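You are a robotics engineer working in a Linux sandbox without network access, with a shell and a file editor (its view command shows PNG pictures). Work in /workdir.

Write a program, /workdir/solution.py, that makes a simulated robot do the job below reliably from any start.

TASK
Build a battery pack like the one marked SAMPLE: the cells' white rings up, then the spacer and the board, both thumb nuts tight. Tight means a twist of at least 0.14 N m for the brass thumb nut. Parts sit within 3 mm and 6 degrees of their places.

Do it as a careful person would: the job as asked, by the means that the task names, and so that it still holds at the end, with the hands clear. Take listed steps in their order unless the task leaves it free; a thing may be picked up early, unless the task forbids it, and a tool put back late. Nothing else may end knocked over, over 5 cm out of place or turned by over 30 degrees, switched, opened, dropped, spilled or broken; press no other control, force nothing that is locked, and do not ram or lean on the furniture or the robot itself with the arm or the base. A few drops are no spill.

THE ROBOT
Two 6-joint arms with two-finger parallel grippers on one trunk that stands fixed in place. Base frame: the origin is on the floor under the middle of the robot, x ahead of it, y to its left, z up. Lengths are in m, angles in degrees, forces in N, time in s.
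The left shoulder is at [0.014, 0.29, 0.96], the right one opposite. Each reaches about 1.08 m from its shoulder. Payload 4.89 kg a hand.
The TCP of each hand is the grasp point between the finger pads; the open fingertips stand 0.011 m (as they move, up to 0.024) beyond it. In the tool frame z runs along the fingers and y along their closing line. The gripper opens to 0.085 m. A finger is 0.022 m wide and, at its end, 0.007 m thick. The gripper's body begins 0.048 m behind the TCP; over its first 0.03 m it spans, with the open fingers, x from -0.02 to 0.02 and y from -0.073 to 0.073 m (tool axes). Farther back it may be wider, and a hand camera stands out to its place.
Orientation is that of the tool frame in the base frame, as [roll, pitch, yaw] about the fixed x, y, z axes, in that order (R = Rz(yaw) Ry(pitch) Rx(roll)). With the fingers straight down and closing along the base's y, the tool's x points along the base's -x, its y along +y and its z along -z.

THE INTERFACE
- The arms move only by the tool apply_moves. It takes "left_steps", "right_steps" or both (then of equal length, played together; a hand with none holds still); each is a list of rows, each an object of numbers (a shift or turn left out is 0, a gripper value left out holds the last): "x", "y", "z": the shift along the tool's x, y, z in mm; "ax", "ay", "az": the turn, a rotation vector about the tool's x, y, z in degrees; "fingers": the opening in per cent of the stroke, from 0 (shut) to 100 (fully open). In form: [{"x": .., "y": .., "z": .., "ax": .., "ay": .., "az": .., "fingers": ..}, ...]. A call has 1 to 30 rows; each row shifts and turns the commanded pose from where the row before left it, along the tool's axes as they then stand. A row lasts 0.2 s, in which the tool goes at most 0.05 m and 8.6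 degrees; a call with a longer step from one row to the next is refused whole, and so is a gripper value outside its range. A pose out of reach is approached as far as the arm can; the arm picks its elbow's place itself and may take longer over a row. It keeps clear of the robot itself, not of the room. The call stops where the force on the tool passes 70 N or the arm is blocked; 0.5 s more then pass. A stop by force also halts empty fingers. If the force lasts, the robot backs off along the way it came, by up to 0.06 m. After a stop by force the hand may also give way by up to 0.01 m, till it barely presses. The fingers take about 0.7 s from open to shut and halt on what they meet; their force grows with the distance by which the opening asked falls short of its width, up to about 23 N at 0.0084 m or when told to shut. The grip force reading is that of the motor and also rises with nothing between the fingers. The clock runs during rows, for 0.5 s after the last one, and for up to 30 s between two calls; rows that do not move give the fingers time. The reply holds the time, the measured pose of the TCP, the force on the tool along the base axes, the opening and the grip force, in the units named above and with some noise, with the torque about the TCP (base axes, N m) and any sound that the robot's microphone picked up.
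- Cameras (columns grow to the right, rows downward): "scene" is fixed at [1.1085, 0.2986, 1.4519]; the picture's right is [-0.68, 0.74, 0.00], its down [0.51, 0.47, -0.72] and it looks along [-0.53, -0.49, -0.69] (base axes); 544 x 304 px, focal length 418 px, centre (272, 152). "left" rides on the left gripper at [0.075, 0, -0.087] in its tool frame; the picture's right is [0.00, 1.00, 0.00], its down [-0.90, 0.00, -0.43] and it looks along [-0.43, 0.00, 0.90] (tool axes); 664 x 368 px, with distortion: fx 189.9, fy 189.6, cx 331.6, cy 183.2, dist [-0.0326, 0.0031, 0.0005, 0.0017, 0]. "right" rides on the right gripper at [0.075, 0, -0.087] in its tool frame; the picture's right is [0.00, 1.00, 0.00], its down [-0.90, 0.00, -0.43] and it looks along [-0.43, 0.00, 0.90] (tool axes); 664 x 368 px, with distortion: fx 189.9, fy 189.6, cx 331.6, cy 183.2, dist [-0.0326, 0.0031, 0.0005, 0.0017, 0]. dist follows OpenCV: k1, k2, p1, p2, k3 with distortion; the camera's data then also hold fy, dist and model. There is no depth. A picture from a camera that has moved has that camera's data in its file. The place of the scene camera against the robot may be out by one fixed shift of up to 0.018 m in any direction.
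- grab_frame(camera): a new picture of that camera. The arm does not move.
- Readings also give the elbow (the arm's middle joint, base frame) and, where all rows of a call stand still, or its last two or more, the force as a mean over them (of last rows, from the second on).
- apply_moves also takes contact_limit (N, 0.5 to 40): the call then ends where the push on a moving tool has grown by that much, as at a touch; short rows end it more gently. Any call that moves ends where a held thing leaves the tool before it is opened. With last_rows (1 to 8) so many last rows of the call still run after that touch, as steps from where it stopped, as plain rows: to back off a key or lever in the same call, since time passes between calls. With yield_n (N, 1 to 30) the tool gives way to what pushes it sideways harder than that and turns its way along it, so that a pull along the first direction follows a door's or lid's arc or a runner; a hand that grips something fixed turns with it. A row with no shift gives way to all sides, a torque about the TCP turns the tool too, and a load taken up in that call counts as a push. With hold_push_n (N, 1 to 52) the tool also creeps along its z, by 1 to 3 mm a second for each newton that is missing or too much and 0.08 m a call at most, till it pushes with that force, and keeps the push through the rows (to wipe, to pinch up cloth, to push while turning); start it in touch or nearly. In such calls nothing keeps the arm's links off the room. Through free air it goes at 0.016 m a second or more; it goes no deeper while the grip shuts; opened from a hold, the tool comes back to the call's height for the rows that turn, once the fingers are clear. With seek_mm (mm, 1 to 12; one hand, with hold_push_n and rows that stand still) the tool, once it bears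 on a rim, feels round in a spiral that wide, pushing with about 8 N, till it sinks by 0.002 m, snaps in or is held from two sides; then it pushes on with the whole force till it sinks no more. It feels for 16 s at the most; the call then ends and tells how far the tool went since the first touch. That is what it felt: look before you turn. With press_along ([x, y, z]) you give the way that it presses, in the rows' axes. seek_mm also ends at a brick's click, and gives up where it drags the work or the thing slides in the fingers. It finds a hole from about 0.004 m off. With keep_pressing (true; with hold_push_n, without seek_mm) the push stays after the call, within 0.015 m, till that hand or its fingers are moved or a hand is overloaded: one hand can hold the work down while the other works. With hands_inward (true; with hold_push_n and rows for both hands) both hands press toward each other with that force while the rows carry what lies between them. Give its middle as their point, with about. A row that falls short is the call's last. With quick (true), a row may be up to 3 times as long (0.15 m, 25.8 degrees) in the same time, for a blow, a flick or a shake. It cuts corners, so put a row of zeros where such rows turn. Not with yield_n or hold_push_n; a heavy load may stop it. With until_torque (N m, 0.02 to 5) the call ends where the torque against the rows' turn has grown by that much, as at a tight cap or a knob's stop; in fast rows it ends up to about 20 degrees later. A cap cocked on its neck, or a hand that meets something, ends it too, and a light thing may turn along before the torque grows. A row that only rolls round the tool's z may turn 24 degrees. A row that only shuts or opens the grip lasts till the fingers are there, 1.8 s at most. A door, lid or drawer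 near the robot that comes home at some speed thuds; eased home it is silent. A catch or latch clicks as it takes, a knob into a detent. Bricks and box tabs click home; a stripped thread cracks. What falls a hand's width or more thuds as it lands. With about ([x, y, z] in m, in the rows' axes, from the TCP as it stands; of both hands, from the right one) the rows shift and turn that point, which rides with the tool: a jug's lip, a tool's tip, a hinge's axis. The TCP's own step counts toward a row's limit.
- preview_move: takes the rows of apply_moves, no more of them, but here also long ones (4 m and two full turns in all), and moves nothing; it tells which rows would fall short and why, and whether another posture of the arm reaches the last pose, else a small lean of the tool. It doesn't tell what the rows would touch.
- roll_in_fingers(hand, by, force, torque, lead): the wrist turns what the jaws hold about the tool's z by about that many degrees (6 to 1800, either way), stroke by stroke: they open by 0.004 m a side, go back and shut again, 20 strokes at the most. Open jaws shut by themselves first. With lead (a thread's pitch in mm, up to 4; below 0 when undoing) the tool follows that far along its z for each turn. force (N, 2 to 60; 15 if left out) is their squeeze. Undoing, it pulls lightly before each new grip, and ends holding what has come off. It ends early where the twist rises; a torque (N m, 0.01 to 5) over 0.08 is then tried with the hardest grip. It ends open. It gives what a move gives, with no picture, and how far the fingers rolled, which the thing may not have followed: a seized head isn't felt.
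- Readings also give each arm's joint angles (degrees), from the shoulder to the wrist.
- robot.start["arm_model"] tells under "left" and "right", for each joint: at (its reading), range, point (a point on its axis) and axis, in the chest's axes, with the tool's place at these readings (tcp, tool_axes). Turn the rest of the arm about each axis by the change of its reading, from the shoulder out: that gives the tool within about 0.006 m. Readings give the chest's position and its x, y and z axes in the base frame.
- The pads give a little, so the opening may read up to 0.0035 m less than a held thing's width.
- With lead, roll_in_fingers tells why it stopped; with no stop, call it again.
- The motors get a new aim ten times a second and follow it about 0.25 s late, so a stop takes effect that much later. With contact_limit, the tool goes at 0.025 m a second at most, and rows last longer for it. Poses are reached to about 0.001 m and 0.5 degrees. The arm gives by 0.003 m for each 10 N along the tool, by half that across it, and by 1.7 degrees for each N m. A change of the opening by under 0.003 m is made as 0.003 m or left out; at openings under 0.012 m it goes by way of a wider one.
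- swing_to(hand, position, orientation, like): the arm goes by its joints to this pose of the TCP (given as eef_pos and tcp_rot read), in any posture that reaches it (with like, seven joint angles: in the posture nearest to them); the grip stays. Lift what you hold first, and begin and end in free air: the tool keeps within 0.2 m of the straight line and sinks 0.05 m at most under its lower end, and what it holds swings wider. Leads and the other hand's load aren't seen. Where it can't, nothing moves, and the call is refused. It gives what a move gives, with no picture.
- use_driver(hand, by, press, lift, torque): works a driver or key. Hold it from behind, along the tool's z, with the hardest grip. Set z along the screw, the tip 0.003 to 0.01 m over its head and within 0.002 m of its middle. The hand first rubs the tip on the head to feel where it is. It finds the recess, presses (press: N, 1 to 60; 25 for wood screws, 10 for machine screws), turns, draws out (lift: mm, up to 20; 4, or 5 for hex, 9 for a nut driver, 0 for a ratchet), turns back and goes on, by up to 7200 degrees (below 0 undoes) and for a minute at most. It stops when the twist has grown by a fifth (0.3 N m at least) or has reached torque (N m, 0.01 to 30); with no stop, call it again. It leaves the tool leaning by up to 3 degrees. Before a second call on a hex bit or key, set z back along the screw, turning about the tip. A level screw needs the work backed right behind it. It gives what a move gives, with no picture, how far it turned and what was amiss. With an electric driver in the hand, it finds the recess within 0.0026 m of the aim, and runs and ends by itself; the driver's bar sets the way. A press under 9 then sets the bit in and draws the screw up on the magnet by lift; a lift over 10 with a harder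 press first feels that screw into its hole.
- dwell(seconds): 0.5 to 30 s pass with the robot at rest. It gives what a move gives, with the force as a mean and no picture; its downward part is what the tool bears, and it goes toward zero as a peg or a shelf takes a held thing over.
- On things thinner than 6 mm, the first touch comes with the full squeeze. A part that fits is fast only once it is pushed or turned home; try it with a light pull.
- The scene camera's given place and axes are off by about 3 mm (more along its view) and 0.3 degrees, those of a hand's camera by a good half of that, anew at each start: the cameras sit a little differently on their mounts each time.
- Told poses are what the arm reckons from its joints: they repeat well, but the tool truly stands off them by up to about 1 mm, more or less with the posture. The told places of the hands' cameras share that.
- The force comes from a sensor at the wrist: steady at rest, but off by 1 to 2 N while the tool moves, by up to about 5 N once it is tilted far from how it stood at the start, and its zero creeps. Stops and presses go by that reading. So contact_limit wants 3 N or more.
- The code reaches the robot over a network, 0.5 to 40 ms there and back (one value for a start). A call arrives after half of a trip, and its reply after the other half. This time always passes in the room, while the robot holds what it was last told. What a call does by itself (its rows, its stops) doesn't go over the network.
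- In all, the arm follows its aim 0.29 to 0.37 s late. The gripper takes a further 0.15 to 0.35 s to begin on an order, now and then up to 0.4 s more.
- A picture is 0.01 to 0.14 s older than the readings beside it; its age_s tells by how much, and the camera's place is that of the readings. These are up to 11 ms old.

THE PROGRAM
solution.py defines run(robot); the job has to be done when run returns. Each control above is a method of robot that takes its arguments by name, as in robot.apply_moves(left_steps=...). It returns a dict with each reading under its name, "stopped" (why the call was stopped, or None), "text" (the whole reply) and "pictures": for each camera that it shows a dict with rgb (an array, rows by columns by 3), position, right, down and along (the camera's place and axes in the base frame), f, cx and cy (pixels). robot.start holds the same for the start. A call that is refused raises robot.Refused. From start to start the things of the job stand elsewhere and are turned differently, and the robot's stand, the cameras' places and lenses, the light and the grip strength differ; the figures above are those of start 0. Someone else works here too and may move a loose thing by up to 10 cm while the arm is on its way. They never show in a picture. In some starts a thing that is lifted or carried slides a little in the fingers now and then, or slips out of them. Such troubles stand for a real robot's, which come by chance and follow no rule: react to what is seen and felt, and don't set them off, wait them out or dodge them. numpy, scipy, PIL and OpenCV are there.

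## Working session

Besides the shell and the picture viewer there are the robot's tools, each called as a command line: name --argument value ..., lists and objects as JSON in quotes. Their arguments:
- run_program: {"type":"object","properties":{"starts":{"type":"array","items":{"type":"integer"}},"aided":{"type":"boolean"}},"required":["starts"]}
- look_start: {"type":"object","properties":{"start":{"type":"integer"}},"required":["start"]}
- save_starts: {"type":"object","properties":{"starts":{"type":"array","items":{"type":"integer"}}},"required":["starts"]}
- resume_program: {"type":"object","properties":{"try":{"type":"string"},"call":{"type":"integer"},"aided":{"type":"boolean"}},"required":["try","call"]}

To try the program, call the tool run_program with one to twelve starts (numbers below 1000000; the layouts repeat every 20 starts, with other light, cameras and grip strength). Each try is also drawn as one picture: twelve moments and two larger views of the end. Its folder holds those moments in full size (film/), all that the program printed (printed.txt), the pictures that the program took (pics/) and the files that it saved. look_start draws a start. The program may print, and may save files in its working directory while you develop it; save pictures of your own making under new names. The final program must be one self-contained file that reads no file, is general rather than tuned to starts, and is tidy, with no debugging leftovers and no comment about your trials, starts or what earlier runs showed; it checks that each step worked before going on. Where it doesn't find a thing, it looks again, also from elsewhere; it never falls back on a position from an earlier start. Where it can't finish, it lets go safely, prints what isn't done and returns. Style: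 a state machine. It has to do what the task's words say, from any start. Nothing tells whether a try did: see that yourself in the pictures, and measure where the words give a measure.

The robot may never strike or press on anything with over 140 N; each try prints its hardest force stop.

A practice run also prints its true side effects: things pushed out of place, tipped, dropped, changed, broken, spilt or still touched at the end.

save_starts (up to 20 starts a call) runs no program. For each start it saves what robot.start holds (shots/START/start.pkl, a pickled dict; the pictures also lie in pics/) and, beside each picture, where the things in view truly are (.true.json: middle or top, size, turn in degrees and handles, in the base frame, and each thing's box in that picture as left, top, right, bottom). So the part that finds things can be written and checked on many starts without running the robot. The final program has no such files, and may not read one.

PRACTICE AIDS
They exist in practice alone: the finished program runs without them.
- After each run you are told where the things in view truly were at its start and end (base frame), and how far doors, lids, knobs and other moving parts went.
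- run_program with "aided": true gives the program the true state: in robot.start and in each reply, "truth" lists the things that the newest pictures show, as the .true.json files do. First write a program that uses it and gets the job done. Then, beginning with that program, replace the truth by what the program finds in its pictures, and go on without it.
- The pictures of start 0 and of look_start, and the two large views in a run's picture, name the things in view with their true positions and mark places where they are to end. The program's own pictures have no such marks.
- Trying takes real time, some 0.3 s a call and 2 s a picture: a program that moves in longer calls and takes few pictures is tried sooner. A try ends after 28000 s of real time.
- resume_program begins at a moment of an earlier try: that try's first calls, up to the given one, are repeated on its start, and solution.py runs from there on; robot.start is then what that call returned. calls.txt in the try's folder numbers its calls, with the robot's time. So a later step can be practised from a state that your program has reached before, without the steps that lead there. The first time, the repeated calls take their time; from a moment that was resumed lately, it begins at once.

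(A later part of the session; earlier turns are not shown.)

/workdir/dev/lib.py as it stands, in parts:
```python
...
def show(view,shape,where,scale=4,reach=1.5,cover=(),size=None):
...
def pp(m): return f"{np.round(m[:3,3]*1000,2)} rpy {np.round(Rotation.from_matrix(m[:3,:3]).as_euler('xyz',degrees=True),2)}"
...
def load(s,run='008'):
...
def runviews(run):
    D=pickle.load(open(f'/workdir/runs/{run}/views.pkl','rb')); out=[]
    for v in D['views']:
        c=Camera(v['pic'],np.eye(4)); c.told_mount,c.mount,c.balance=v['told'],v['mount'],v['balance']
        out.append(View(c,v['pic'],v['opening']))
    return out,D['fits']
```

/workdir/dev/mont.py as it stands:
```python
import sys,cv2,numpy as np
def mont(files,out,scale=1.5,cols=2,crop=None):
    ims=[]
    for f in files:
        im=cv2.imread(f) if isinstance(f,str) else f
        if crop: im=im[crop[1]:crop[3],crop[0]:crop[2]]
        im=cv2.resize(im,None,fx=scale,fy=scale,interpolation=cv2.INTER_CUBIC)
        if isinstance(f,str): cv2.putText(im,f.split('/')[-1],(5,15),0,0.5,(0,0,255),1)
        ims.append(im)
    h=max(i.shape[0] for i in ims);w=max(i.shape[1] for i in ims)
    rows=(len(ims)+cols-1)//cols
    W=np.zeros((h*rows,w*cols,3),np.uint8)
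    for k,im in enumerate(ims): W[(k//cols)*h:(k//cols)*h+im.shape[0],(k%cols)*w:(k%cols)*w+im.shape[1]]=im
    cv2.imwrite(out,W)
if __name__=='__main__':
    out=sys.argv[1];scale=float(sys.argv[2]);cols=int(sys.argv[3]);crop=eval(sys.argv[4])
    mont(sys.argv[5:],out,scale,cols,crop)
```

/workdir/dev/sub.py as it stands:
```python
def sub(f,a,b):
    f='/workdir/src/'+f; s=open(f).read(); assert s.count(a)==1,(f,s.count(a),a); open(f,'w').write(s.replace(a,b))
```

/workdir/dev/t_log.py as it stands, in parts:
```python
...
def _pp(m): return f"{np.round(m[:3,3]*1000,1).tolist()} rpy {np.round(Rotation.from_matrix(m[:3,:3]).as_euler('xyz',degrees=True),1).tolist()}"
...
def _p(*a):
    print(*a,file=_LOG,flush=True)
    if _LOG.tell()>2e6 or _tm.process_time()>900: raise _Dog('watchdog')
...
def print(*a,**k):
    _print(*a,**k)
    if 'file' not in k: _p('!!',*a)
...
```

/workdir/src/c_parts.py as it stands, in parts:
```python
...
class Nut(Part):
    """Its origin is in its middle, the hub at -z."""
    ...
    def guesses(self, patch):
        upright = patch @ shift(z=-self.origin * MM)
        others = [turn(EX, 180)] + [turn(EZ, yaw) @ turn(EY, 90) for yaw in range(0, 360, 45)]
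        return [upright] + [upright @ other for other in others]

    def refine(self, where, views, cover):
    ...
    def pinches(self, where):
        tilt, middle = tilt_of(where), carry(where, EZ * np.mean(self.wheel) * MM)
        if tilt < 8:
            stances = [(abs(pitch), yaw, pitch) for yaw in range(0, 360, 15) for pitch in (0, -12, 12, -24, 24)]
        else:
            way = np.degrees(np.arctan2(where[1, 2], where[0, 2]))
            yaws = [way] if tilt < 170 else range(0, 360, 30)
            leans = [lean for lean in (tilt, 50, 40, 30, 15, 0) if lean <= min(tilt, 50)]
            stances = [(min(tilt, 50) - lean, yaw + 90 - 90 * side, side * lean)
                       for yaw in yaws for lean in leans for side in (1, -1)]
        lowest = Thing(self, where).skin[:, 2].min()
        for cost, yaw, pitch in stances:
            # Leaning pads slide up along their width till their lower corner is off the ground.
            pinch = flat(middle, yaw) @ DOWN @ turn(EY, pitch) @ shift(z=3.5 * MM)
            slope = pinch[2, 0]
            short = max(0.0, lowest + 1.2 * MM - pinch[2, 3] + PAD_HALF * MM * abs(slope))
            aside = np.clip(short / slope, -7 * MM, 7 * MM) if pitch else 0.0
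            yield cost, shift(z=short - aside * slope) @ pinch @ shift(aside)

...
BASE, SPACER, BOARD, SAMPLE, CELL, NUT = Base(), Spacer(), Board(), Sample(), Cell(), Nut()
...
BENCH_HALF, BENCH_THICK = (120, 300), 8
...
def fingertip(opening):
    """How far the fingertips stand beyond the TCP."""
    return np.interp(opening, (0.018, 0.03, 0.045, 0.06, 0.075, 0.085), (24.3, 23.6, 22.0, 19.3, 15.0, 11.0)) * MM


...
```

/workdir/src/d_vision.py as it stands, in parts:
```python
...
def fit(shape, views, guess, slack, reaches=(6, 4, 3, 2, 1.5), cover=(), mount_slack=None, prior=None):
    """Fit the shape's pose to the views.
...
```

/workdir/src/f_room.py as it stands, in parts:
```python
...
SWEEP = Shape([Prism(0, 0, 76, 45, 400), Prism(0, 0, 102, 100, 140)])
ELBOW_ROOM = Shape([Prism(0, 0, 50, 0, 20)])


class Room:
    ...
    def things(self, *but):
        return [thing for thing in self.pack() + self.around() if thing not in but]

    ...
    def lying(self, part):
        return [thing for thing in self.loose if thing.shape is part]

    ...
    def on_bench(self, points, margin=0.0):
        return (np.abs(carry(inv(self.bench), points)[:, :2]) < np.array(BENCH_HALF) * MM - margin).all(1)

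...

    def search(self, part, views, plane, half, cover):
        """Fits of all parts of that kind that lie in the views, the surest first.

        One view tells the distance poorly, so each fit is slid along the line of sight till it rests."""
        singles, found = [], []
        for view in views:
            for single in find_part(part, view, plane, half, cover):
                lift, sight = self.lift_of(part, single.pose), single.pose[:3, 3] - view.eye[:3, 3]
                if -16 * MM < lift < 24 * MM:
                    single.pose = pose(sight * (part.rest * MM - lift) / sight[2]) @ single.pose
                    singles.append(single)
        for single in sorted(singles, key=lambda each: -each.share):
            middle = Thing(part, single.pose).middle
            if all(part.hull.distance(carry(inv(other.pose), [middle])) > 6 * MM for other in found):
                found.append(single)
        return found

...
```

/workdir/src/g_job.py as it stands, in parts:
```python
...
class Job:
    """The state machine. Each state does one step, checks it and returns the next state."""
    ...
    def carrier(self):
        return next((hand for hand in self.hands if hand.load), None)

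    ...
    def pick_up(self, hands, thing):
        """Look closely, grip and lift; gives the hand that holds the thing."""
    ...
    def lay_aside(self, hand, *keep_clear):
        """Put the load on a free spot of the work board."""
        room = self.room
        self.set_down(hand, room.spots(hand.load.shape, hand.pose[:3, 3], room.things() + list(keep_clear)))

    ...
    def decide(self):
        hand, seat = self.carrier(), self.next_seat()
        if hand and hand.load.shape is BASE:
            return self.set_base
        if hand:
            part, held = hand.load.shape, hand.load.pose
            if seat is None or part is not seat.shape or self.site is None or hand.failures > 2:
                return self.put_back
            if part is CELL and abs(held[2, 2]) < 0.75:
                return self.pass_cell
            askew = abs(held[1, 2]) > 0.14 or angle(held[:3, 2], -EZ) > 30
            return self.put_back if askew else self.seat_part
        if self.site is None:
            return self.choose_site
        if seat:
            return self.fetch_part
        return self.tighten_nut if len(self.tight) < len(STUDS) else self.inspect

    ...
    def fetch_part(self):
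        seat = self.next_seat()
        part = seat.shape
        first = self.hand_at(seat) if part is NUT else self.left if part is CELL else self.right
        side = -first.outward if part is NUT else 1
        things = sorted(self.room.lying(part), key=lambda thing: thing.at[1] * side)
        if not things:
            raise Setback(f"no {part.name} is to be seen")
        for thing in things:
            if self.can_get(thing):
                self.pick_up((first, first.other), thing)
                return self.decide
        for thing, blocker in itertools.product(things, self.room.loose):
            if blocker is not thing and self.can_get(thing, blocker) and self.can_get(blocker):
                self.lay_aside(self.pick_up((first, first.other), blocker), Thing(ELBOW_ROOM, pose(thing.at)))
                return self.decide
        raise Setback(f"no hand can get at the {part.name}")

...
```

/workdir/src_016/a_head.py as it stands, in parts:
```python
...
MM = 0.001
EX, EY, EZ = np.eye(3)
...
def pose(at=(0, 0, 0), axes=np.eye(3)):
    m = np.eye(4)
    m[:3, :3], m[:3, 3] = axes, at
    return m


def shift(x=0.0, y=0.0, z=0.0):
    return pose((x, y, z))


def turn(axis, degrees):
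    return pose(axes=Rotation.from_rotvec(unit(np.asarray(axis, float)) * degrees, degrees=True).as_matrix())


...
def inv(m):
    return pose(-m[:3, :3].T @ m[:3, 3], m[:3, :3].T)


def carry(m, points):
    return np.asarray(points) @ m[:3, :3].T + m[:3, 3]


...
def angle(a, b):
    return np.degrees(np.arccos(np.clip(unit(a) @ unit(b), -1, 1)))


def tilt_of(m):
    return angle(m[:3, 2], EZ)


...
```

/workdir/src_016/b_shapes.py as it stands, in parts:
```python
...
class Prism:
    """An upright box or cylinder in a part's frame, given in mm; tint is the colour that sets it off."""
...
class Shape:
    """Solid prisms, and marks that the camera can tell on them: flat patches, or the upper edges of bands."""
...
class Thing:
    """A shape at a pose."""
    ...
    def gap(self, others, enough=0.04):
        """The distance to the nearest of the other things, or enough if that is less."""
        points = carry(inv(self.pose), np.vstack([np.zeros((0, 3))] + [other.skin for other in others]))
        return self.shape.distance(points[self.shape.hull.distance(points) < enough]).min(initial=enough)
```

run_program --starts '[9,10,29,30]' --aided true

```text
start 9: the program ran to its end; ended at 149 s after 84 calls; force stops 0; side effects: none; picture: runs/018_start9/film.png
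truly, at the start (base frame, m): pack base middle [0.716, -0.064, 0.79], turned -110.0 degrees; pack cell middle [0.675, 0.191, 0.761], turned 88.0 degrees; pack cell middle [0.674, 0.141, 0.761], turned 88.0 degrees; pack cell middle [0.673, 0.091, 0.761], turned 88.0 degrees; pack cell middle [0.671, 0.041, 0.761], turned 88.0 degrees; cell spacer middle [0.632, -0.259, 0.769], turned -92.0 degrees; protection board middle [0.697, -0.261, 0.762], turned -92.0 degrees; brass thumb nut middle [0.576, 0.06, 0.75], turned -94.0 degrees; brass thumb nut middle [0.588, -0.321, 0.754], turned 121.0 degrees; sample battery pack middle [0.784, 0.126, 0.79], turned -92.0 degrees; pack work board middle [0.703, -0.071, 0.749], turned -92.0 degrees
truly, at the end (base frame, m): pack base middle [0.716, -0.064, 0.79], turned -110.0 degrees; pack cell middle [0.675, 0.191, 0.761], turned 88.0 degrees; pack cell middle [0.674, 0.141, 0.761], turned 88.0 degrees; pack cell middle [0.673, 0.091, 0.761], turned 88.0 degrees; pack cell middle [0.671, 0.041, 0.761], turned 88.0 degrees; cell spacer middle [0.632, -0.259, 0.769], turned -92.0 degrees; protection board middle [0.697, -0.261, 0.762], turned -92.0 degrees; brass thumb nut middle [0.613, -0.02, 0.754], turned 154.0 degrees; brass thumb nut middle [0.588, -0.321, 0.754], turned 121.0 degrees; pack work board middle [0.703, -0.071, 0.749], turned -92.0 degrees; sample battery pack middle [0.784, 0.126, 0.79], turned -92.0 degrees; blue work t-shirt middle [0.951, -0.576, 0.784], its own corners (two of the hem, then the upper outer ends) [[0.943, -0.483, 0.743], [0.97, -0.587, 0.742], [0.822, -0.496, 0.752], [1.01, -0.507, 0.741]], the middle of its top edge [0.919, -0.686, 0.745], 12% lying open

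start 10: the program ran to its end; ended at 141 s after 87 calls; force stops 0; side effects: none; picture: runs/018_start10/film.png
truly, at the start (base frame, m): pack base middle [0.732, 0.068, 0.789], turned -5.0 degrees; pack cell middle [0.618, 0.343, 0.761], turned 90.0 degrees; pack cell middle [0.618, 0.293, 0.761], turned 90.0 degrees; pack cell middle [0.618, 0.243, 0.761], turned 90.0 degrees; pack cell middle [0.618, 0.193, 0.761], turned 90.0 degrees; cell spacer middle [0.756, -0.109, 0.759], turned -23.0 degrees; protection board middle [0.653, -0.108, 0.762], turned -90.0 degrees; brass thumb nut middle [0.567, 0.149, 0.754], turned -72.0 degrees; brass thumb nut middle [0.524, -0.058, 0.748], turned 92.0 degrees; sample battery pack middle [0.728, 0.282, 0.79], turned -90.0 degrees; pack work board middle [0.653, 0.082, 0.749], turned -90.0 degrees; blue work t-shirt middle [0.901, -0.427, 0.784], its own corners (two of the hem, then the upper outer ends) [[0.892, -0.333, 0.743], [0.92, -0.438, 0.742], [0.771, -0.346, 0.752], [0.96, -0.358, 0.741]], the middle of its top edge [0.868, -0.537, 0.745], 12% lying open
truly, at the end (base frame, m): pack base middle [0.732, 0.068, 0.789], turned -5.0 degrees; pack cell middle [0.618, 0.343, 0.761], turned 90.0 degrees; pack cell middle [0.618, 0.293, 0.761], turned 90.0 degrees; pack cell middle [0.618, 0.243, 0.761], turned 90.0 degrees; pack cell middle [0.618, 0.193, 0.761], turned 90.0 degrees; cell spacer middle [0.756, -0.109, 0.759], turned -23.0 degrees; protection board middle [0.653, -0.108, 0.762], turned -90.0 degrees; brass thumb nut middle [0.567, 0.149, 0.754], turned -72.0 degrees; brass thumb nut middle [0.566, -0.009, 0.754], turned 121.0 degrees; pack work board middle [0.653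, 0.082, 0.749], turned -90.0 degrees; sample battery pack middle [0.728, 0.282, 0.79], turned -90.0 degrees; blue work t-shirt middle [0.901, -0.427, 0.784], its own corners (two of the hem, then the upper outer ends) [[0.892, -0.333, 0.743], [0.92, -0.438, 0.742], [0.771, -0.346, 0.752], [0.96, -0.358, 0.741]], the middle of its top edge [0.868, -0.537, 0.745], 12% lying open

start 29: the program ran to its end; ended at 169 s after 90 calls; force stops 0; side effects: none; picture: runs/018_start29/film.png
truly, at the start (base frame, m): pack base middle [0.716, -0.064, 0.79], turned -110.0 degrees; pack cell middle [0.675, 0.191, 0.761], turned 88.0 degrees; pack cell middle [0.674, 0.141, 0.761], turned 88.0 degrees; pack cell middle [0.673, 0.091, 0.761], turned 88.0 degrees; pack cell middle [0.671, 0.041, 0.761], turned 88.0 degrees; cell spacer middle [0.632, -0.259, 0.769], turned -92.0 degrees; protection board middle [0.697, -0.261, 0.762], turned -92.0 degrees; brass thumb nut middle [0.576, 0.06, 0.75], turned -94.0 degrees; brass thumb nut middle [0.588, -0.321, 0.754], turned 121.0 degrees; sample battery pack middle [0.784, 0.126, 0.79], turned -92.0 degrees; pack work board middle [0.703, -0.071, 0.749], turned -92.0 degrees
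truly, at the end (base frame, m): pack base middle [0.716, -0.064, 0.79], turned -110.0 degrees; pack cell middle [0.675, 0.191, 0.761], turned 88.0 degrees; pack cell middle [0.674, 0.141, 0.761], turned 88.0 degrees; pack cell middle [0.673, 0.091, 0.761], turned 88.0 degrees; pack cell middle [0.671, 0.041, 0.761], turned 88.0 degrees; cell spacer middle [0.632, -0.259, 0.769], turned -92.0 degrees; protection board middle [0.697, -0.261, 0.762], turned -92.0 degrees; brass thumb nut middle [0.612, -0.002, 0.754], turned -147.0 degrees; brass thumb nut middle [0.588, -0.321, 0.754], turned 121.0 degrees; pack work board middle [0.703, -0.071, 0.749], turned -92.0 degrees; sample battery pack middle [0.784, 0.126, 0.79], turned -92.0 degrees; blue work t-shirt middle [0.951, -0.576, 0.784], its own corners (two of the hem, then the upper outer ends) [[0.943, -0.483, 0.743], [0.97, -0.587, 0.742], [0.822, -0.496, 0.752], [1.01, -0.507, 0.741]], the middle of its top edge [0.919, -0.686, 0.745], 12% lying open
Setback in _only: the nut has left the left hand

start 30: the program ran to its end; ended at 140 s after 88 calls; force stops 0; side effects: none; picture: runs/018_start30/film.png
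truly, at the start (base frame, m): pack base middle [0.732, 0.068, 0.789], turned -5.0 degrees; pack cell middle [0.618, 0.343, 0.761], turned 90.0 degrees; pack cell middle [0.618, 0.293, 0.761], turned 90.0 degrees; pack cell middle [0.618, 0.243, 0.761], turned 90.0 degrees; pack cell middle [0.618, 0.193, 0.761], turned 90.0 degrees; cell spacer middle [0.756, -0.109, 0.759], turned -23.0 degrees; protection board middle [0.653, -0.108, 0.762], turned -90.0 degrees; brass thumb nut middle [0.567, 0.149, 0.754], turned -72.0 degrees; brass thumb nut middle [0.524, -0.058, 0.748], turned 92.0 degrees; sample battery pack middle [0.728, 0.282, 0.79], turned -90.0 degrees; pack work board middle [0.653, 0.082, 0.749], turned -90.0 degrees
truly, at the end (base frame, m): pack base middle [0.732, 0.068, 0.789], turned -5.0 degrees; pack cell middle [0.618, 0.343, 0.761], turned 90.0 degrees; pack cell middle [0.618, 0.293, 0.761], turned 90.0 degrees; pack cell middle [0.618, 0.243, 0.761], turned 90.0 degrees; pack cell middle [0.618, 0.193, 0.761], turned 90.0 degrees; cell spacer middle [0.756, -0.109, 0.759], turned -23.0 degrees; protection board middle [0.653, -0.108, 0.762], turned -90.0 degrees; brass thumb nut middle [0.567, 0.149, 0.754], turned -72.0 degrees; brass thumb nut middle [0.561, -0.009, 0.754], turned 121.0 degrees; pack work board middle [0.653, 0.082, 0.749], turned -90.0 degrees; sample battery pack middle [0.728, 0.282, 0.79], turned -90.0 degrees; blue work t-shirt middle [0.901, -0.427, 0.784], its own corners (two of the hem, then the upper outer ends) [[0.892, -0.333, 0.743], [0.92, -0.438, 0.742], [0.771, -0.346, 0.752], [0.96, -0.358, 0.741]], the middle of its top edge [0.868, -0.537, 0.745], 12% lying open
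```

```bash
cd /workdir && for s in 9 10 29 30; do echo "-- $s"; grep -E "examine|before take|held|!!|STOP" runs/018_start$s/log.txt | grep -v "take left"| cut -c1-170; done
```

```text
-- 9
  examine nut [573.6, 59.7, 748.9] rpy [2.2, 87.9, 177.8] moved [1.3, -1.1, -1.0] shares [0.87, 0.51, 0.36, 0.53]
  before take [557.5, 60.5, 763.7] rpy [-179.7, -49.7, -4.6] 0.0328 nut in tool [-0.8, -0.4, 21.8] rpy [-179.7, -38.2, 179.7]
  look #17 left nut held [0.9, 0.4, 27.2] rpy [179.8, -39.4, -180.0] d [2.1, 0.4, -5.2, -0.2, 1.3, 0.0]
held [0.9, 0.4, 27.2] rpy [179.8, -39.4, -180.0] 39.41497278293449
  look #18 left nut held [0.6, 0.5, 27.6] rpy [179.8, -39.0, 180.0] d [0.4, 0.0, -0.1, -0.0, -0.4, -0.0]
  feel left left [-1.8, 0.5, -3.1, 0.1, 0.0, -0.0] F [0.2, 0.5, 0.2] STOP
  examine nut [609.7, -23.8, 752.1] rpy [0.0, 0.0, 0.0] moved [-1.2, -3.8, 1.2] shares [0.94, 0.95, 0.94, 0.93]
  before take [609.8, -23.8, 774.7] rpy [179.8, 0.2, 165.1] 0.0331 nut in tool [0.2, -0.1, 22.6] rpy [179.9, -0.2, 165.1]
  look #23 left nut held [-0.2, 0.4, 23.3] rpy [180.0, 0.3, 180.0] d [0.4, 0.4, -0.4, -0.0, -0.5, -0.0]
held [-0.2, 0.4, 23.3] rpy [180.0, 0.3, 180.0] 0.31042020582071606
  look #24 left nut held [-0.2, 0.4, 23.3] rpy [180.0, 0.4, 180.0] d [0.0, -0.0, -0.0, -0.0, -0.1, -0.0]
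  feel left left [-0.6, -0.2, -4.4, -0.2, 0.1, 0.1] F [-0.1, 0.5, 0.3] STOP
-- 10
  examine nut [521.6, -57.8, 747.0] rpy [0.0, 0.0, 0.0] moved [-4.0, 1.0, 5.0] shares [1.0, 1.0, 1.0, 0.95]
  feel left left [0.1, -0.2, -2.0, -0.2, 0.0, -0.2] F [-0.4, 0.5, 0.8] STOP
  before take [521.5, -58.0, 771.1] rpy [179.8, 0.0, 165.2] 0.0328 nut in tool [-0.1, 0.1, 24.1] rpy [179.8, -0.1, 165.2]
  look #17 left nut held [-3.6, 1.0, 28.7] rpy [180.0, -1.8, -180.0] d [3.5, 1.0, -3.7, -0.0, 1.8, 0.0]
held [-3.6, 1.0, 28.7] rpy [180.0, -1.8, -180.0] 1.8411282646243117
  look #18 left nut held [-3.6, 0.8, 28.6] rpy [180.0, -1.0, 180.0] d [0.0, -0.2, 0.1, 0.0, -0.9, 0.0]
  feel left left [-0.4, -0.0, -9.0, -0.2, 0.2, -0.1] F [-0.2, 0.3, 0.6] STOP
  examine nut [564.1, -9.1, 753.6] rpy [0.0, 0.0, 0.0] moved [0.1, -0.4, 2.5] shares [1.0, 1.0, 0.97, 0.93]
  before take [565.0, -9.0, 775.9] rpy [-179.7, 0.4, 164.9] 0.0328 nut in tool [1.0, -0.2, 22.3] rpy [-179.6, -0.3, 164.9]
  look #23 left nut held [1.0, 0.7, 22.6] rpy [180.0, -0.1, 180.0] d [-0.0, 0.7, -0.5, -0.0, -0.3, -0.0]
held [1.0, 0.7, 22.6] rpy [180.0, -0.1, 180.0] 0.12654642915210318
  look #24 left nut held [1.2, 0.6, 22.4] rpy [180.0, -0.8, -180.0] d [-0.2, -0.1, 0.2, -0.0, 0.7, 0.0]
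  feel left left [-0.6, 0.1, -11.3, 0.0, 0.4, -0.0] F [0.5, 0.2, 0.5] STOP
-- 29
  examine nut [577.0, 62.3, 750.1] rpy [2.3, 86.6, 178.0] moved [2.2, 1.5, 0.5] shares [0.81, 0.51, 0.38, 0.59]
  before take [559.9, 63.8, 764.5] rpy [180.0, -50.0, -4.6] 0.0336 nut in tool [0.0, 0.1, 22.4] rpy [179.9, -36.6, 179.8]
  look #17 left nut held [-3.3, 2.2, 25.9] rpy [178.6, -38.8, -179.9] d [4.6, 2.2, -0.9, -1.4, 2.6, -0.1]
held [-3.3, 2.2, 25.9] rpy [178.6, -38.8, -179.9] 38.8602649610115
!! Setback in _only: the nut has left the left hand
  examine nut [561.5, 57.1, 745.9] rpy [0.0, 0.0, 0.0] moved [0.3, 0.1, 1.0] shares [0.94, 0.95, 0.99, 0.91]
  before take [561.4, 56.8, 767.6] rpy [179.8, 0.2, 165.0] 0.0333 nut in tool [0.1, 0.3, 21.7] rpy [179.9, -0.2, 165.0]
  look #24 left nut held [-0.9, 2.5, 23.0] rpy [179.9, 0.9, 180.0] d [1.0, 2.5, -1.3, -0.1, -1.1, -0.0]
held [-0.9, 2.5, 23.0] rpy [179.9, 0.9, 180.0] 0.8973291543465386
  look #25 left nut held [-0.8, 2.5, 22.9] rpy [179.9, 1.1, 180.0] d [-0.1, -0.0, 0.1, -0.0, -0.2, -0.0]
  feel left left [0.6, -0.0, -5.7, 0.0, -0.3, -0.1] F [1.0, -0.5, 1.4] STOP
-- 30
  examine nut [525.6, -59.3, 750.1] rpy [0.0, 0.0, 0.0] moved [-2.1, -3.3, 1.2] shares [0.61, 0.67, 0.66, 0.58]
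  before take [526.2, -59.0, 772.9] rpy [180.0, 0.3, 165.3] 0.0333 nut in tool [0.6, -0.4, 22.8] rpy [-179.9, -0.3, 165.3]
  look #17 left nut held [-0.9, -0.7, 25.7] rpy [-179.9, -12.8, 180.0] d [1.5, -0.7, -2.8, 0.1, 12.5, -0.0]
held [-0.9, -0.7, 25.7] rpy [-179.9, -12.8, 180.0] 12.792391394198368
  look #18 left nut held [-4.2, -0.9, 30.7] rpy [-179.5, -2.6, -180.0] d [4.2, -0.3, -4.1, 0.4, -10.2, 0.0]
  feel left left [-1.3, -0.7, -5.3, -0.3, -1.5, -0.0] F [-0.8, 0.0, 0.7] STOP
  examine nut [564.8, -9.5, 753.3] rpy [0.0, 0.0, 0.0] moved [-1.6, 1.0, 2.3] shares [1.0, 1.0, 0.96, 0.92]
  before take [564.6, -9.5, 774.7] rpy [-179.8, 0.2, 165.0] 0.0333 nut in tool [-0.1, 0.1, 21.4] rpy [-179.8, -0.1, 165.0]
  look #23 left nut held [-0.0, -0.8, 21.8] rpy [-180.0, 0.0, 180.0] d [-0.1, -0.8, -0.5, 0.0, -0.2, 0.0]
held [-0.0, -0.8, 21.8] rpy [-180.0, 0.0, 180.0] 0.039356618640705866
  look #24 left nut held [0.1, -0.9, 21.6] rpy [-180.0, -0.1, -180.0] d [-0.1, -0.1, 0.2, -0.0, 0.1, -0.0]
  feel left left [-0.2, -0.8, -7.3, -0.0, 0.2, 0.1] F [-0.7, 0.5, 0.4] STOP
```

```bash
cd /workdir && cat > dev/o13.py <<'E'
exec(open('/workdir/dev/lib.py').read())
ims=[]
for run in ('018_start9','018_start29','018_start10','018_start30'):
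    V,F=runviews(run)
    g=[f for f in F if f[0]=='nut' and f[1]==[13,14]]; g=max(g,key=lambda f:f[2])[4]
    for n in (15,16,17):
        if n==17: g=max([f for f in F if f[0]=='nut' and f[1]==[17]],key=lambda f:f[2])[4]
        fs=[fit(NUT,[V[n]],g@turn(EY,a),(5,5,5,20,20,.1),(10,7,5,3,2,1.5)) for a in (0,-25,25)]; f=max(fs,key=lambda f:f.share)
        print(run,n,round(f.share,2),f.count,pp(inv(V[n].tool)@f.pose),'world',np.round(f.pose[:3,3]*1e3,1),round(tilt_of(f.pose)))
        ims.append(show(V[n],NUT,f.pose,4,size=(330,240)))
mont(ims,'v/a6.png',1,3)
E
python3 dev/o13.py
```

```text
018_start9 15 1.0 105 [ 2.06  0.12 25.59] rpy [-179.63  -39.13  179.56] world [574.6  59.5 747.2] 89
018_start9 16 1.0 69 [ 2.19  0.41 25.45] rpy [179.77 -38.67 179.58] world [574.5  59.3 747.3] 88
018_start9 17 0.99 70 [ 0.23  0.5  28.22] rpy [179.71 -39.03 180.  ] world [575.   59.  768.9] 89
018_start29 15 0.98 82 [-1.78  5.72 23.67] rpy [-179.87  -39.63  179.77] world [577.3  62.4 748.3] 89
018_start29 16 0.83 65 [-2.09  2.85 24.3 ] rpy [178.71 -38.19 179.42] world [577.9  64.9 748. ] 88
018_start29 17 0.81 63 [-3.67  2.47 26.38] rpy [ 178.29  -38.85 -179.81] world [578.4  65.6 770.7] 89
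018_start10 15 0.91 97 [-0.04  1.75 22.81] rpy [-178.95   23.61  165.54] world [521.8 -57.  748.1] 24
018_start10 16 0.91 68 [-1.19  0.59 24.97] rpy [173.94  25.71 163.1 ] world [522.7 -57.6 746.9] 26
018_start10 17 0.83 62 [-2.76  1.12 27.07] rpy [-173.92   29.28 -179.66] world [523.7 -57.6 768.5] 30
018_start30 15 0.95 102 [ 1.13 -0.92 21.25] rpy [ -4.2   28.63 160.07] world [525.1 -58.7 751.8] 151
018_start30 16 0.85 64 [ 0.91 -0.99 21.63] rpy [ -2.87  27.01 162.29] world [525.3 -58.8 751.5] 153
018_start30 17 0.71 55 [-2.41 -0.58 27.91] rpy [-168.43   20.26 -179.11] world [528.9 -59.  769.7] 23
```

View /workdir/v/a6.png

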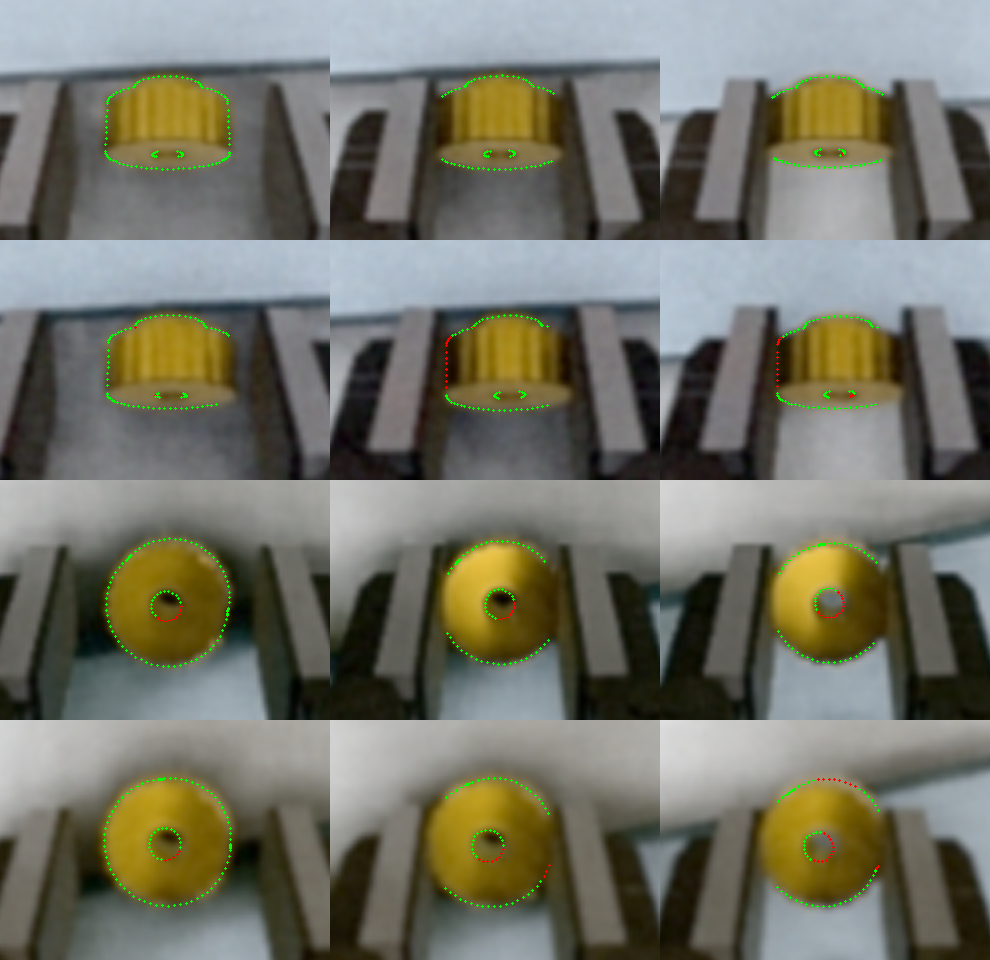

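```bash
cd /workdir && cat > dev/o13.py <<'E'
exec(open('/workdir/dev/lib.py').read())
ims=[]
for run in ('018_start10','018_start30'):
    V,F=runviews(run)
    for f in F:
        if f[0]=='nut' and f[1]==[13,14]: print(run,round(f[2],2),f[3],pp(f[4]),round(tilt_of(f[4])))
    g=max([f for f in F if f[0]=='nut' and f[1]==[13,14]],key=lambda f:f[2])[4]
    fs=[fit(NUT,[V[13],V[14]],pose((.524,-.058,.748))@turn(EY,a),(5,5,5,20,20,.1),(6,4,3,2,1.5)) for a in (-28,)]
    for f in fs: print('  alt',round(f.share,2),f.count,pp(f.pose),round(tilt_of(f.pose)))
    for n in (13,14):
        for w in (g,fs[0].pose): ims.append(show(V[n],NUT,w,8,size=(280,280)))
mont(ims,'v/a6.png',1,4)
E
python3 dev/o13.py;  grep -h "examine nut" runs/016_start10/log.txt
```

```text
018_start10 1.0 218 [521.62 -57.8  746.99] rpy [ -5.21 -12.58   0.57] 14
018_start10 0.95 207 [521.21 -57.46 749.47] rpy [172.65 -12.15   0.78] 166
  alt 1.0 219 [522.17 -57.84 746.86] rpy [ -4.52 -20.19  -0.34] 21
018_start30 0.76 168 [525.48 -58.8  751.78] rpy [169.24  -9.52   0.75] 166
018_start30 0.76 167 [525.76 -59.36 749.57] rpy [ -9.53 -10.52   0.93] 14
018_start30 0.76 168 [525.64 -59.28 750.12] rpy [-9.38 -9.9   0.81] 14
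018_start30 0.79 173 [525.5  -58.81 751.68] rpy [169.58  -9.19   0.84] 166
018_start30 0.57 125 [524.5  -59.07 752.13] rpy [-179.91   56.07  179.91] 124
018_start30 0.67 149 [524.91 -59.81 752.24] rpy [-176.17   50.37 -138.83] 130
018_start30 0.64 141 [525.31 -60.16 753.08] rpy [-171.14   44.41  -98.86] 135
018_start30 0.64 139 [527.88 -60.19 746.87] rpy [ -7.24  41.05 142.24] 42
018_start30 0.61 134 [526.97 -59.04 750.51] rpy [2.0000e-02 5.5540e+01 1.7998e+02] 56
018_start30 0.67 147 [526.75 -58.39 750.33] rpy [   4.39   48.77 -139.39] 49
018_start30 0.66 143 [526.17 -58.14 750.69] rpy [  9.42  42.05 -99.42] 43
018_start30 0.58 127 [524.41 -58.23 751.63] rpy [169.69  59.63 145.31] 120
  alt 0.87 190 [527.99 -59.8  745.97] rpy [ -3.25 -30.36   0.08] 31
  examine nut [522.4, -57.1, 749.9] rpy [0.0, 0.0, 0.0] moved [-3.2, 1.7, 8.0] shares [1.0, 1.0, 0.8, 0.8]
  examine nut [565.1, 148.2, 752.9] rpy [0.0, 0.0, 0.0] moved [-1.1, 1.9, 4.7] shares [1.0, 1.0, 1.0, 0.94]
```

View /workdir/v/a6.png

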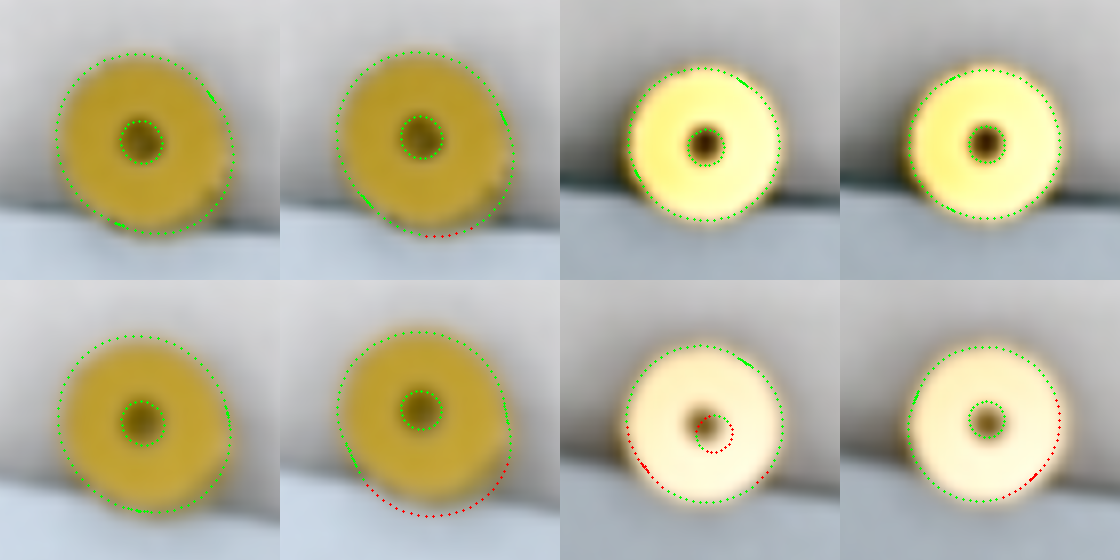

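```bash
cd /workdir && cat > /tmp/e1.py <<'E'
import sys; sys.path.insert(0,'/workdir/dev')
from sub import sub
sub('c_parts.py','''        others = [turn(EX, 180)] + [turn(EZ, yaw) @ turn(EY, 90) for yaw in range(0, 360, 45)]
        return [upright] + [upright @ other for other in others]
''','''        stances = [(0, 0), (0, 180), *itertools.product(range(0, 360, 90), [30]), *itertools.product(range(0, 360, 45), [90])]
        return [upright @ turn(EZ, yaw) @ turn(EY, tilt) for yaw, tilt in stances]
''')
sub('c_parts.py','''turn(EY, pitch) @ shift(z=3.5 * MM)
''','''turn(EY, pitch) @ shift(z=(3.5 if tilt < 8 else 5.5) * MM)
''')
sub('f_room.py','''ELBOW_ROOM = Shape([Prism(0, 0, 50, 0, 20)])
''','''ELBOW_ROOM = Shape([Prism(0, 0, 50, 0, 20)])
NUT_ROOM = Shape([Prism(0, 0, 15, -BENCH_THICK, 12)])
''')
sub('f_room.py','''    def search(self, part,''','''    def could_lean(self, at):
        """Whether a nut that lies under this point could lean on something, the work board's edge included."""
        around = Thing(NUT_ROOM, shift(*at[:2], self.bench[2, 3]))
        return around.gap(self.things()) < 0 or len(set(self.on_bench(around.skin))) > 1

    def search(self, part,''')
sub('g_job.py','''                self.pick_up((first, first.other), thing)
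                return self.decide
        for thing, blocker''','''                hand = self.pick_up((first, first.other), thing)
                unsure = part is NUT and self.room.could_lean(carry(hand.pose, hand.load.at))
                return self.put_back if unsure else self.decide
        for thing, blocker''')
sub('g_job.py','''            return self.put_back if askew else self.seat_part
''','''            shallow = part is NUT and held[2, 3] > fingertip(NUT.width * MM) + 1.5 * MM
            return self.put_back if askew or shallow else self.seat_part
''')
E
python3 /tmp/e1.py
cat > dev/t_nut9.py <<'E'

# ======== dev: only the nuts; the first FLIPS pick-ups believe the nut to be the other way up
_FL=[0]; _r0=Nut.refine
def _r1(self,*a):
    r=_r0(self,*a)
    if _FL[0]>0: r.pose=r.pose@shift(z=3*MM)@turn(EX,180)
    return r
Nut.refine=_r1
_pk0=Job.pick_up
def _only(j):
    if not hasattr(j,'nn'):
        j.nn=0; t=max(j.room.lying(NUT),key=lambda t:tilt_of(t.pose)+20*j.room.could_lean(t.at)); j.last=t.at; j.flips=0 if j.room.could_lean(t.at) else 2
    j.nn+=1
    if j.nn>12: return None
    h=j.carrier()
    if h:
        a=angle(h.load.pose[:3,2],-EZ); _p('held',_pp(h.load.pose), a); j.lay_aside(h); j.last=j.room.loose[-1].at
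        _p('laid',_pp(j.room.loose[-1].pose))
        return None if a<8 and j.flips<0 and j.nn>3 else j.decide
    t=min(j.room.lying(NUT),key=lambda t:np.linalg.norm(t.at-j.last)); _FL[0]=j.flips; j.flips-=1
    try: j.pick_up((j.right,j.left),t)
    finally: _FL[0]=0
    return j.decide
Job.decide=_only
E
dev/build.sh '[a-g]' dev/t_log.py dev/t_nut9.py
```

```text
built 1771
```

run_program --starts '[29,30,11,17]' --aided true

```text
start 29: the program ran to its end; ended at 148 s after 75 calls; force stops 0; side effects: none; picture: runs/019_start29/film.png
truly, at the start (base frame, m): pack base middle [0.716, -0.064, 0.79], turned -110.0 degrees; pack cell middle [0.675, 0.191, 0.761], turned 88.0 degrees; pack cell middle [0.674, 0.141, 0.761], turned 88.0 degrees; pack cell middle [0.673, 0.091, 0.761], turned 88.0 degrees; pack cell middle [0.671, 0.041, 0.761], turned 88.0 degrees; cell spacer middle [0.632, -0.259, 0.769], turned -92.0 degrees; protection board middle [0.697, -0.261, 0.762], turned -92.0 degrees; brass thumb nut middle [0.576, 0.06, 0.75], turned -94.0 degrees; brass thumb nut middle [0.588, -0.321, 0.754], turned 121.0 degrees; sample battery pack middle [0.784, 0.126, 0.79], turned -92.0 degrees; pack work board middle [0.703, -0.071, 0.749], turned -92.0 degrees
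truly, at the end (base frame, m): pack base middle [0.716, -0.064, 0.79], turned -110.0 degrees; pack cell middle [0.675, 0.191, 0.761], turned 88.0 degrees; pack cell middle [0.674, 0.141, 0.761], turned 88.0 degrees; pack cell middle [0.673, 0.091, 0.761], turned 88.0 degrees; pack cell middle [0.671, 0.041, 0.761], turned 88.0 degrees; cell spacer middle [0.632, -0.259, 0.769], turned -92.0 degrees; protection board middle [0.697, -0.261, 0.762], turned -92.0 degrees; brass thumb nut middle [0.613, -0.002, 0.754], turned 133.0 degrees; brass thumb nut middle [0.588, -0.321, 0.754], turned 121.0 degrees; pack work board middle [0.703, -0.071, 0.749], turned -92.0 degrees; sample battery pack middle [0.784, 0.126, 0.79], turned -92.0 degrees

start 30: the program ran to its end; ended at 465 s after 227 calls; force stops 0; side effects: none; picture: runs/019_start30/film.png
truly, at the start (base frame, m): pack base middle [0.732, 0.068, 0.789], turned -5.0 degrees; pack cell middle [0.618, 0.343, 0.761], turned 90.0 degrees; pack cell middle [0.618, 0.293, 0.761], turned 90.0 degrees; pack cell middle [0.618, 0.243, 0.761], turned 90.0 degrees; pack cell middle [0.618, 0.193, 0.761], turned 90.0 degrees; cell spacer middle [0.756, -0.109, 0.759], turned -23.0 degrees; protection board middle [0.653, -0.108, 0.762], turned -90.0 degrees; brass thumb nut middle [0.567, 0.149, 0.754], turned -72.0 degrees; brass thumb nut middle [0.524, -0.058, 0.748], turned 92.0 degrees; sample battery pack middle [0.728, 0.282, 0.79], turned -90.0 degrees; pack work board middle [0.653, 0.082, 0.749], turned -90.0 degrees
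truly, at the end (base frame, m): pack base middle [0.732, 0.068, 0.789], turned -5.0 degrees; pack cell middle [0.618, 0.343, 0.761], turned 90.0 degrees; pack cell middle [0.618, 0.293, 0.761], turned 90.0 degrees; pack cell middle [0.618, 0.243, 0.761], turned 90.0 degrees; pack cell middle [0.618, 0.193, 0.761], turned 90.0 degrees; cell spacer middle [0.756, -0.109, 0.759], turned -23.0 degrees; protection board middle [0.653, -0.108, 0.762], turned -90.0 degrees; brass thumb nut middle [0.567, 0.149, 0.754], turned -72.0 degrees; brass thumb nut middle [0.564, -0.01, 0.754], turned 61.0 degrees; pack work board middle [0.653, 0.082, 0.749], turned -90.0 degrees; sample battery pack middle [0.728, 0.282, 0.79], turned -90.0 degrees
Setback in _only: the fingers met something on their way to the nut
Setback in _only: the fingers met something on their way to the nut
Setback in _only: the fingers met something on their way to the nut
Setback in _only: the fingers met something on their way to the nut
Setback in _only: the fingers met something on their way to the nut
Setback in _only: the fingers met something on their way to the nut

start 11: the program ran to its end; ended at 140 s after 79 calls; force stops 0; side effects: none; picture: runs/019_start11/film.png
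truly, at the start (base frame, m): pack base middle [0.557, 0.013, 0.79], turned -69.0 degrees; pack cell middle [0.603, 0.287, 0.761], turned 98.0 degrees; pack cell middle [0.61, 0.237, 0.761], turned 98.0 degrees; pack cell middle [0.616, 0.188, 0.761], turned 98.0 degrees; pack cell middle [0.623, 0.138, 0.761], turned 98.0 degrees; cell spacer middle [0.789, -0.053, 0.759], turned -164.0 degrees; protection board middle [0.698, -0.155, 0.762], turned -82.0 degrees; brass thumb nut middle [0.622, 0.096, 0.754], turned 159.0 degrees; brass thumb nut middle [0.649, 0.031, 0.754], turned 118.0 degrees; sample battery pack middle [0.72, 0.241, 0.79], turned -82.0 degrees; pack work board middle [0.673, 0.033, 0.749], turned -82.0 degrees
truly, at the end (base frame, m): pack base middle [0.557, 0.013, 0.79], turned -69.0 degrees; pack cell middle [0.603, 0.287, 0.761], turned 98.0 degrees; pack cell middle [0.61, 0.237, 0.761], turned 98.0 degrees; pack cell middle [0.616, 0.188, 0.761], turned 98.0 degrees; pack cell middle [0.623, 0.138, 0.761], turned 98.0 degrees; cell spacer middle [0.789, -0.053, 0.759], turned -164.0 degrees; protection board middle [0.698, -0.155, 0.762], turned -82.0 degrees; brass thumb nut middle [0.616, 0.076, 0.754], turned 128.0 degrees; brass thumb nut middle [0.649, 0.031, 0.754], turned 118.0 degrees; pack work board middle [0.673, 0.033, 0.749], turned -82.0 degrees; sample battery pack middle [0.72, 0.241, 0.79], turned -82.0 degrees

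start 17: the program ran to its end; ended at 133 s after 80 calls; force stops 0; side effects: none; picture: runs/019_start17/film.png
truly, at the start (base frame, m): pack base middle [0.834, -0.134, 0.789], turned -13.0 degrees; pack cell middle [0.713, 0.132, 0.761], turned 90.0 degrees; pack cell middle [0.714, 0.082, 0.761], turned 90.0 degrees; pack cell middle [0.714, 0.032, 0.761], turned 90.0 degrees; pack cell middle [0.714, -0.018, 0.761], turned 90.0 degrees; cell spacer middle [0.856, -0.248, 0.759], turned 14.0 degrees; protection board middle [0.752, -0.319, 0.762], turned -90.0 degrees; brass thumb nut middle [0.642, 0.031, 0.754], turned 124.0 degrees; brass thumb nut middle [0.651, -0.221, 0.754], turned 171.0 degrees; sample battery pack middle [0.824, 0.072, 0.79], turned -90.0 degrees; pack work board middle [0.751, -0.129, 0.749], turned -90.0 degrees
truly, at the end (base frame, m): pack base middle [0.834, -0.134, 0.789], turned -13.0 degrees; pack cell middle [0.713, 0.132, 0.761], turned 90.0 degrees; pack cell middle [0.714, 0.082, 0.761], turned 90.0 degrees; pack cell middle [0.714, 0.032, 0.761], turned 90.0 degrees; pack cell middle [0.714, -0.018, 0.761], turned 90.0 degrees; cell spacer middle [0.856, -0.248, 0.759], turned 14.0 degrees; protection board middle [0.752, -0.319, 0.762], turned -90.0 degrees; brass thumb nut middle [0.661, -0.08, 0.754], turned 94.0 degrees; brass thumb nut middle [0.651, -0.221, 0.754], turned 171.0 degrees; pack work board middle [0.751, -0.129, 0.749], turned -90.0 degrees; sample battery pack middle [0.824, 0.072, 0.79], turned -90.0 degrees
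```

```bash
cd /workdir && for s in 29 30 11 17; do echo "-- $s"; grep -E "examine|^held|^laid|!!|STOP" runs/019_start$s/log.txt | cut -c1-150; done
```

```text
-- 29
  examine nut [576.2, 60.3, 750.6] rpy [7.7, 89.8, -174.1] moved [0.8, -0.6, 1.1] shares [0.79, 0.45, 0.35, 0.46]
held [-4.5, 0.4, 23.7] rpy [179.8, -41.0, -180.0] 40.95144926229513
  feel right left [-4.1, 0.7, -5.9, 0.1, 0.3, -0.2] F [0.1, 1.7, 0.4] STOP
laid [613.3, 1.3, 755.1] rpy [-0.1, 15.3, 88.7]
  examine nut [614.7, -4.7, 754.2] rpy [0.0, 0.0, 0.0] moved [1.4, -6.0, -1.0] shares [1.0, 1.0, 0.94, 0.92]
held [0.4, 0.8, 23.0] rpy [180.0, 1.4, -180.0] 1.3753818367582875
  feel right left [-0.1, -1.2, -6.7, 0.2, -0.1, 0.2] F [0.0, 0.2, 1.2] STOP
laid [614.2, -0.9, 753.5] rpy [-0.2, -0.1, -1.6]
-- 30
  examine nut [524.1, -56.7, 747.7] rpy [-171.5, -8.9, -0.7] moved [-3.7, -0.7, -1.3] shares [0.64, 0.63, 0.63, 0.44]
  feel right left [4.5, 0.4, -5.4, -0.0, 0.0, -0.2] F [-0.3, 1.1, 2.1] STOP
!! Setback in _only: the fingers met something on their way to the nut
  examine nut [524.5, -56.5, 746.8] rpy [11.8, -12.9, -0.0] moved [0.9, 0.7, 2.0] shares [0.67, 0.67, 0.54, 0.6]
  feel right left [-2.0, -0.5, -6.8, -0.1, -0.1, -0.0] F [0.4, -0.6, 0.2] STOP
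!! Setback in _only: the fingers met something on their way to the nut
  examine nut [524.1, -56.5, 747.6] rpy [-170.0, -10.8, -0.2] moved [-3.1, 4.1, 2.0] shares [0.58, 0.61, 0.64, 0.39]
  feel right left [4.5, -0.2, -5.8, 0.4, -0.0, -0.0] F [0.1, 1.3, 1.6] STOP
!! Setback in _only: the fingers met something on their way to the nut
  examine nut [524.0, -56.5, 747.4] rpy [-169.1, -9.6, 0.1] moved [-2.9, 4.3, 1.7] shares [0.53, 0.56, 0.52, 0.35]
  feel right left [5.1, -0.6, -5.2, 0.1, 0.2, 0.3] F [-0.9, 2.1, 2.0] STOP
!! Setback in _only: the fingers met something on their way to the nut
  examine nut [524.1, -56.4, 748.1] rpy [-168.7, -11.0, -0.7] moved [-3.0, 4.8, 2.7] shares [0.61, 0.6, 0.5, 0.46]
  feel right left [4.7, 0.5, -5.2, 0.3, 0.1, 0.1] F [-0.5, 1.4, 1.3] STOP
!! Setback in _only: the fingers met something on their way to the nut
  examine nut [523.8, -56.6, 748.2] rpy [169.0, 8.9, 179.1] moved [-3.3, 4.2, 2.5] shares [0.52, 0.56, 0.52, 0.6]
  feel right left [5.5, -0.0, -4.0, 0.2, 0.2, -0.0] F [-0.5, 1.9, 1.6] STOP
!! Setback in _only: the fingers met something on their way to the nut
  examine nut [523.7, -56.3, 746.2] rpy [0.0, 0.0, 0.0] moved [-3.4, 4.9, 0.6] shares [0.55, 0.57, 0.65, 0.38]
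  feel right left [0.8, -0.5, -3.3, 0.1, 0.0, 0.2] F [0.0, -0.5, 0.5] STOP
held [-0.5, -0.3, 23.4] rpy [179.9, 16.0, 180.0] 16.012286186740834
  feel right left [5.1, -0.4, -8.0, 0.2, -2.6, -0.1] F [-0.4, 0.3, 1.1] STOP
laid [564.1, -10.5, 754.5] rpy [-0.1, -2.6, 0.8]
  examine nut [564.2, -10.8, 755.8] rpy [0.0, 0.0, 0.0] moved [0.1, -0.4, 1.3] shares [0.74, 0.7, 0.72, 0.47]
held [0.8, -0.5, 23.8] rpy [180.0, -0.1, 180.0] 0.11513171939586744
  feel right left [-0.1, -0.2, -9.7, -0.1, -0.2, -0.1] F [0.2, -0.2, 0.9] STOP
laid [564.7, -10.2, 755.3] rpy [0.1, -0.2, 0.7]
-- 11
  examine nut [621.6, 95.5, 753.2] rpy [0.0, 0.0, 0.0] moved [-0.9, 3.6, -4.4] shares [1.0, 1.0, 0.99, 0.92]
held [0.3, -0.6, 22.3] rpy [-180.0, 0.1, 180.0] 0.06453423862028285
  feel right left [-0.4, 0.8, -2.4, -0.1, 0.5, -0.0] F [-0.6, 0.0, -0.8] STOP
laid [617.2, 75.4, 752.7] rpy [0.1, 0.5, -82.4]
  examine nut [617.8, 75.1, 753.7] rpy [0.0, 0.0, 0.0] moved [0.6, -0.3, 1.0] shares [0.97, 0.97, 1.0, 0.86]
held [-0.1, -0.7, 21.5] rpy [-180.0, -0.1, -180.0] 0.09883167690251081
  feel right left [0.3, 0.6, -3.0, 0.2, -0.1, -0.1] F [-0.2, -0.2, 0.4] STOP
laid [616.0, 76.0, 753.3] rpy [-0.2, -0.1, 7.7]
-- 17
  examine nut [640.6, 31.9, 753.9] rpy [0.0, 0.0, 0.0] moved [2.3, 1.9, -1.1] shares [1.0, 1.0, 1.0, 0.98]
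held [0.5, -0.0, 23.1] rpy [180.0, -0.3, -180.0] 0.26588088703628776
  feel right left [0.3, 0.1, -4.4, 0.3, 0.2, -0.3] F [0.2, -0.1, 1.0] STOP
laid [658.0, -81.1, 753.4] rpy [-0.3, 0.2, 0.6]
  examine nut [658.0, -80.5, 755.0] rpy [0.0, 0.0, 0.0] moved [0.0, 0.6, 1.6] shares [0.95, 1.0, 0.96, 0.91]
held [0.8, -0.0, 22.5] rpy [-180.0, -0.6, -180.0] 0.6335669415451539
  feel right left [-0.4, 0.3, -5.3, -0.0, -0.3, 0.1] F [-0.8, -0.1, 0.9] STOP
laid [659.0, -80.7, 754.3] rpy [0.0, -0.3, 0.2]
```

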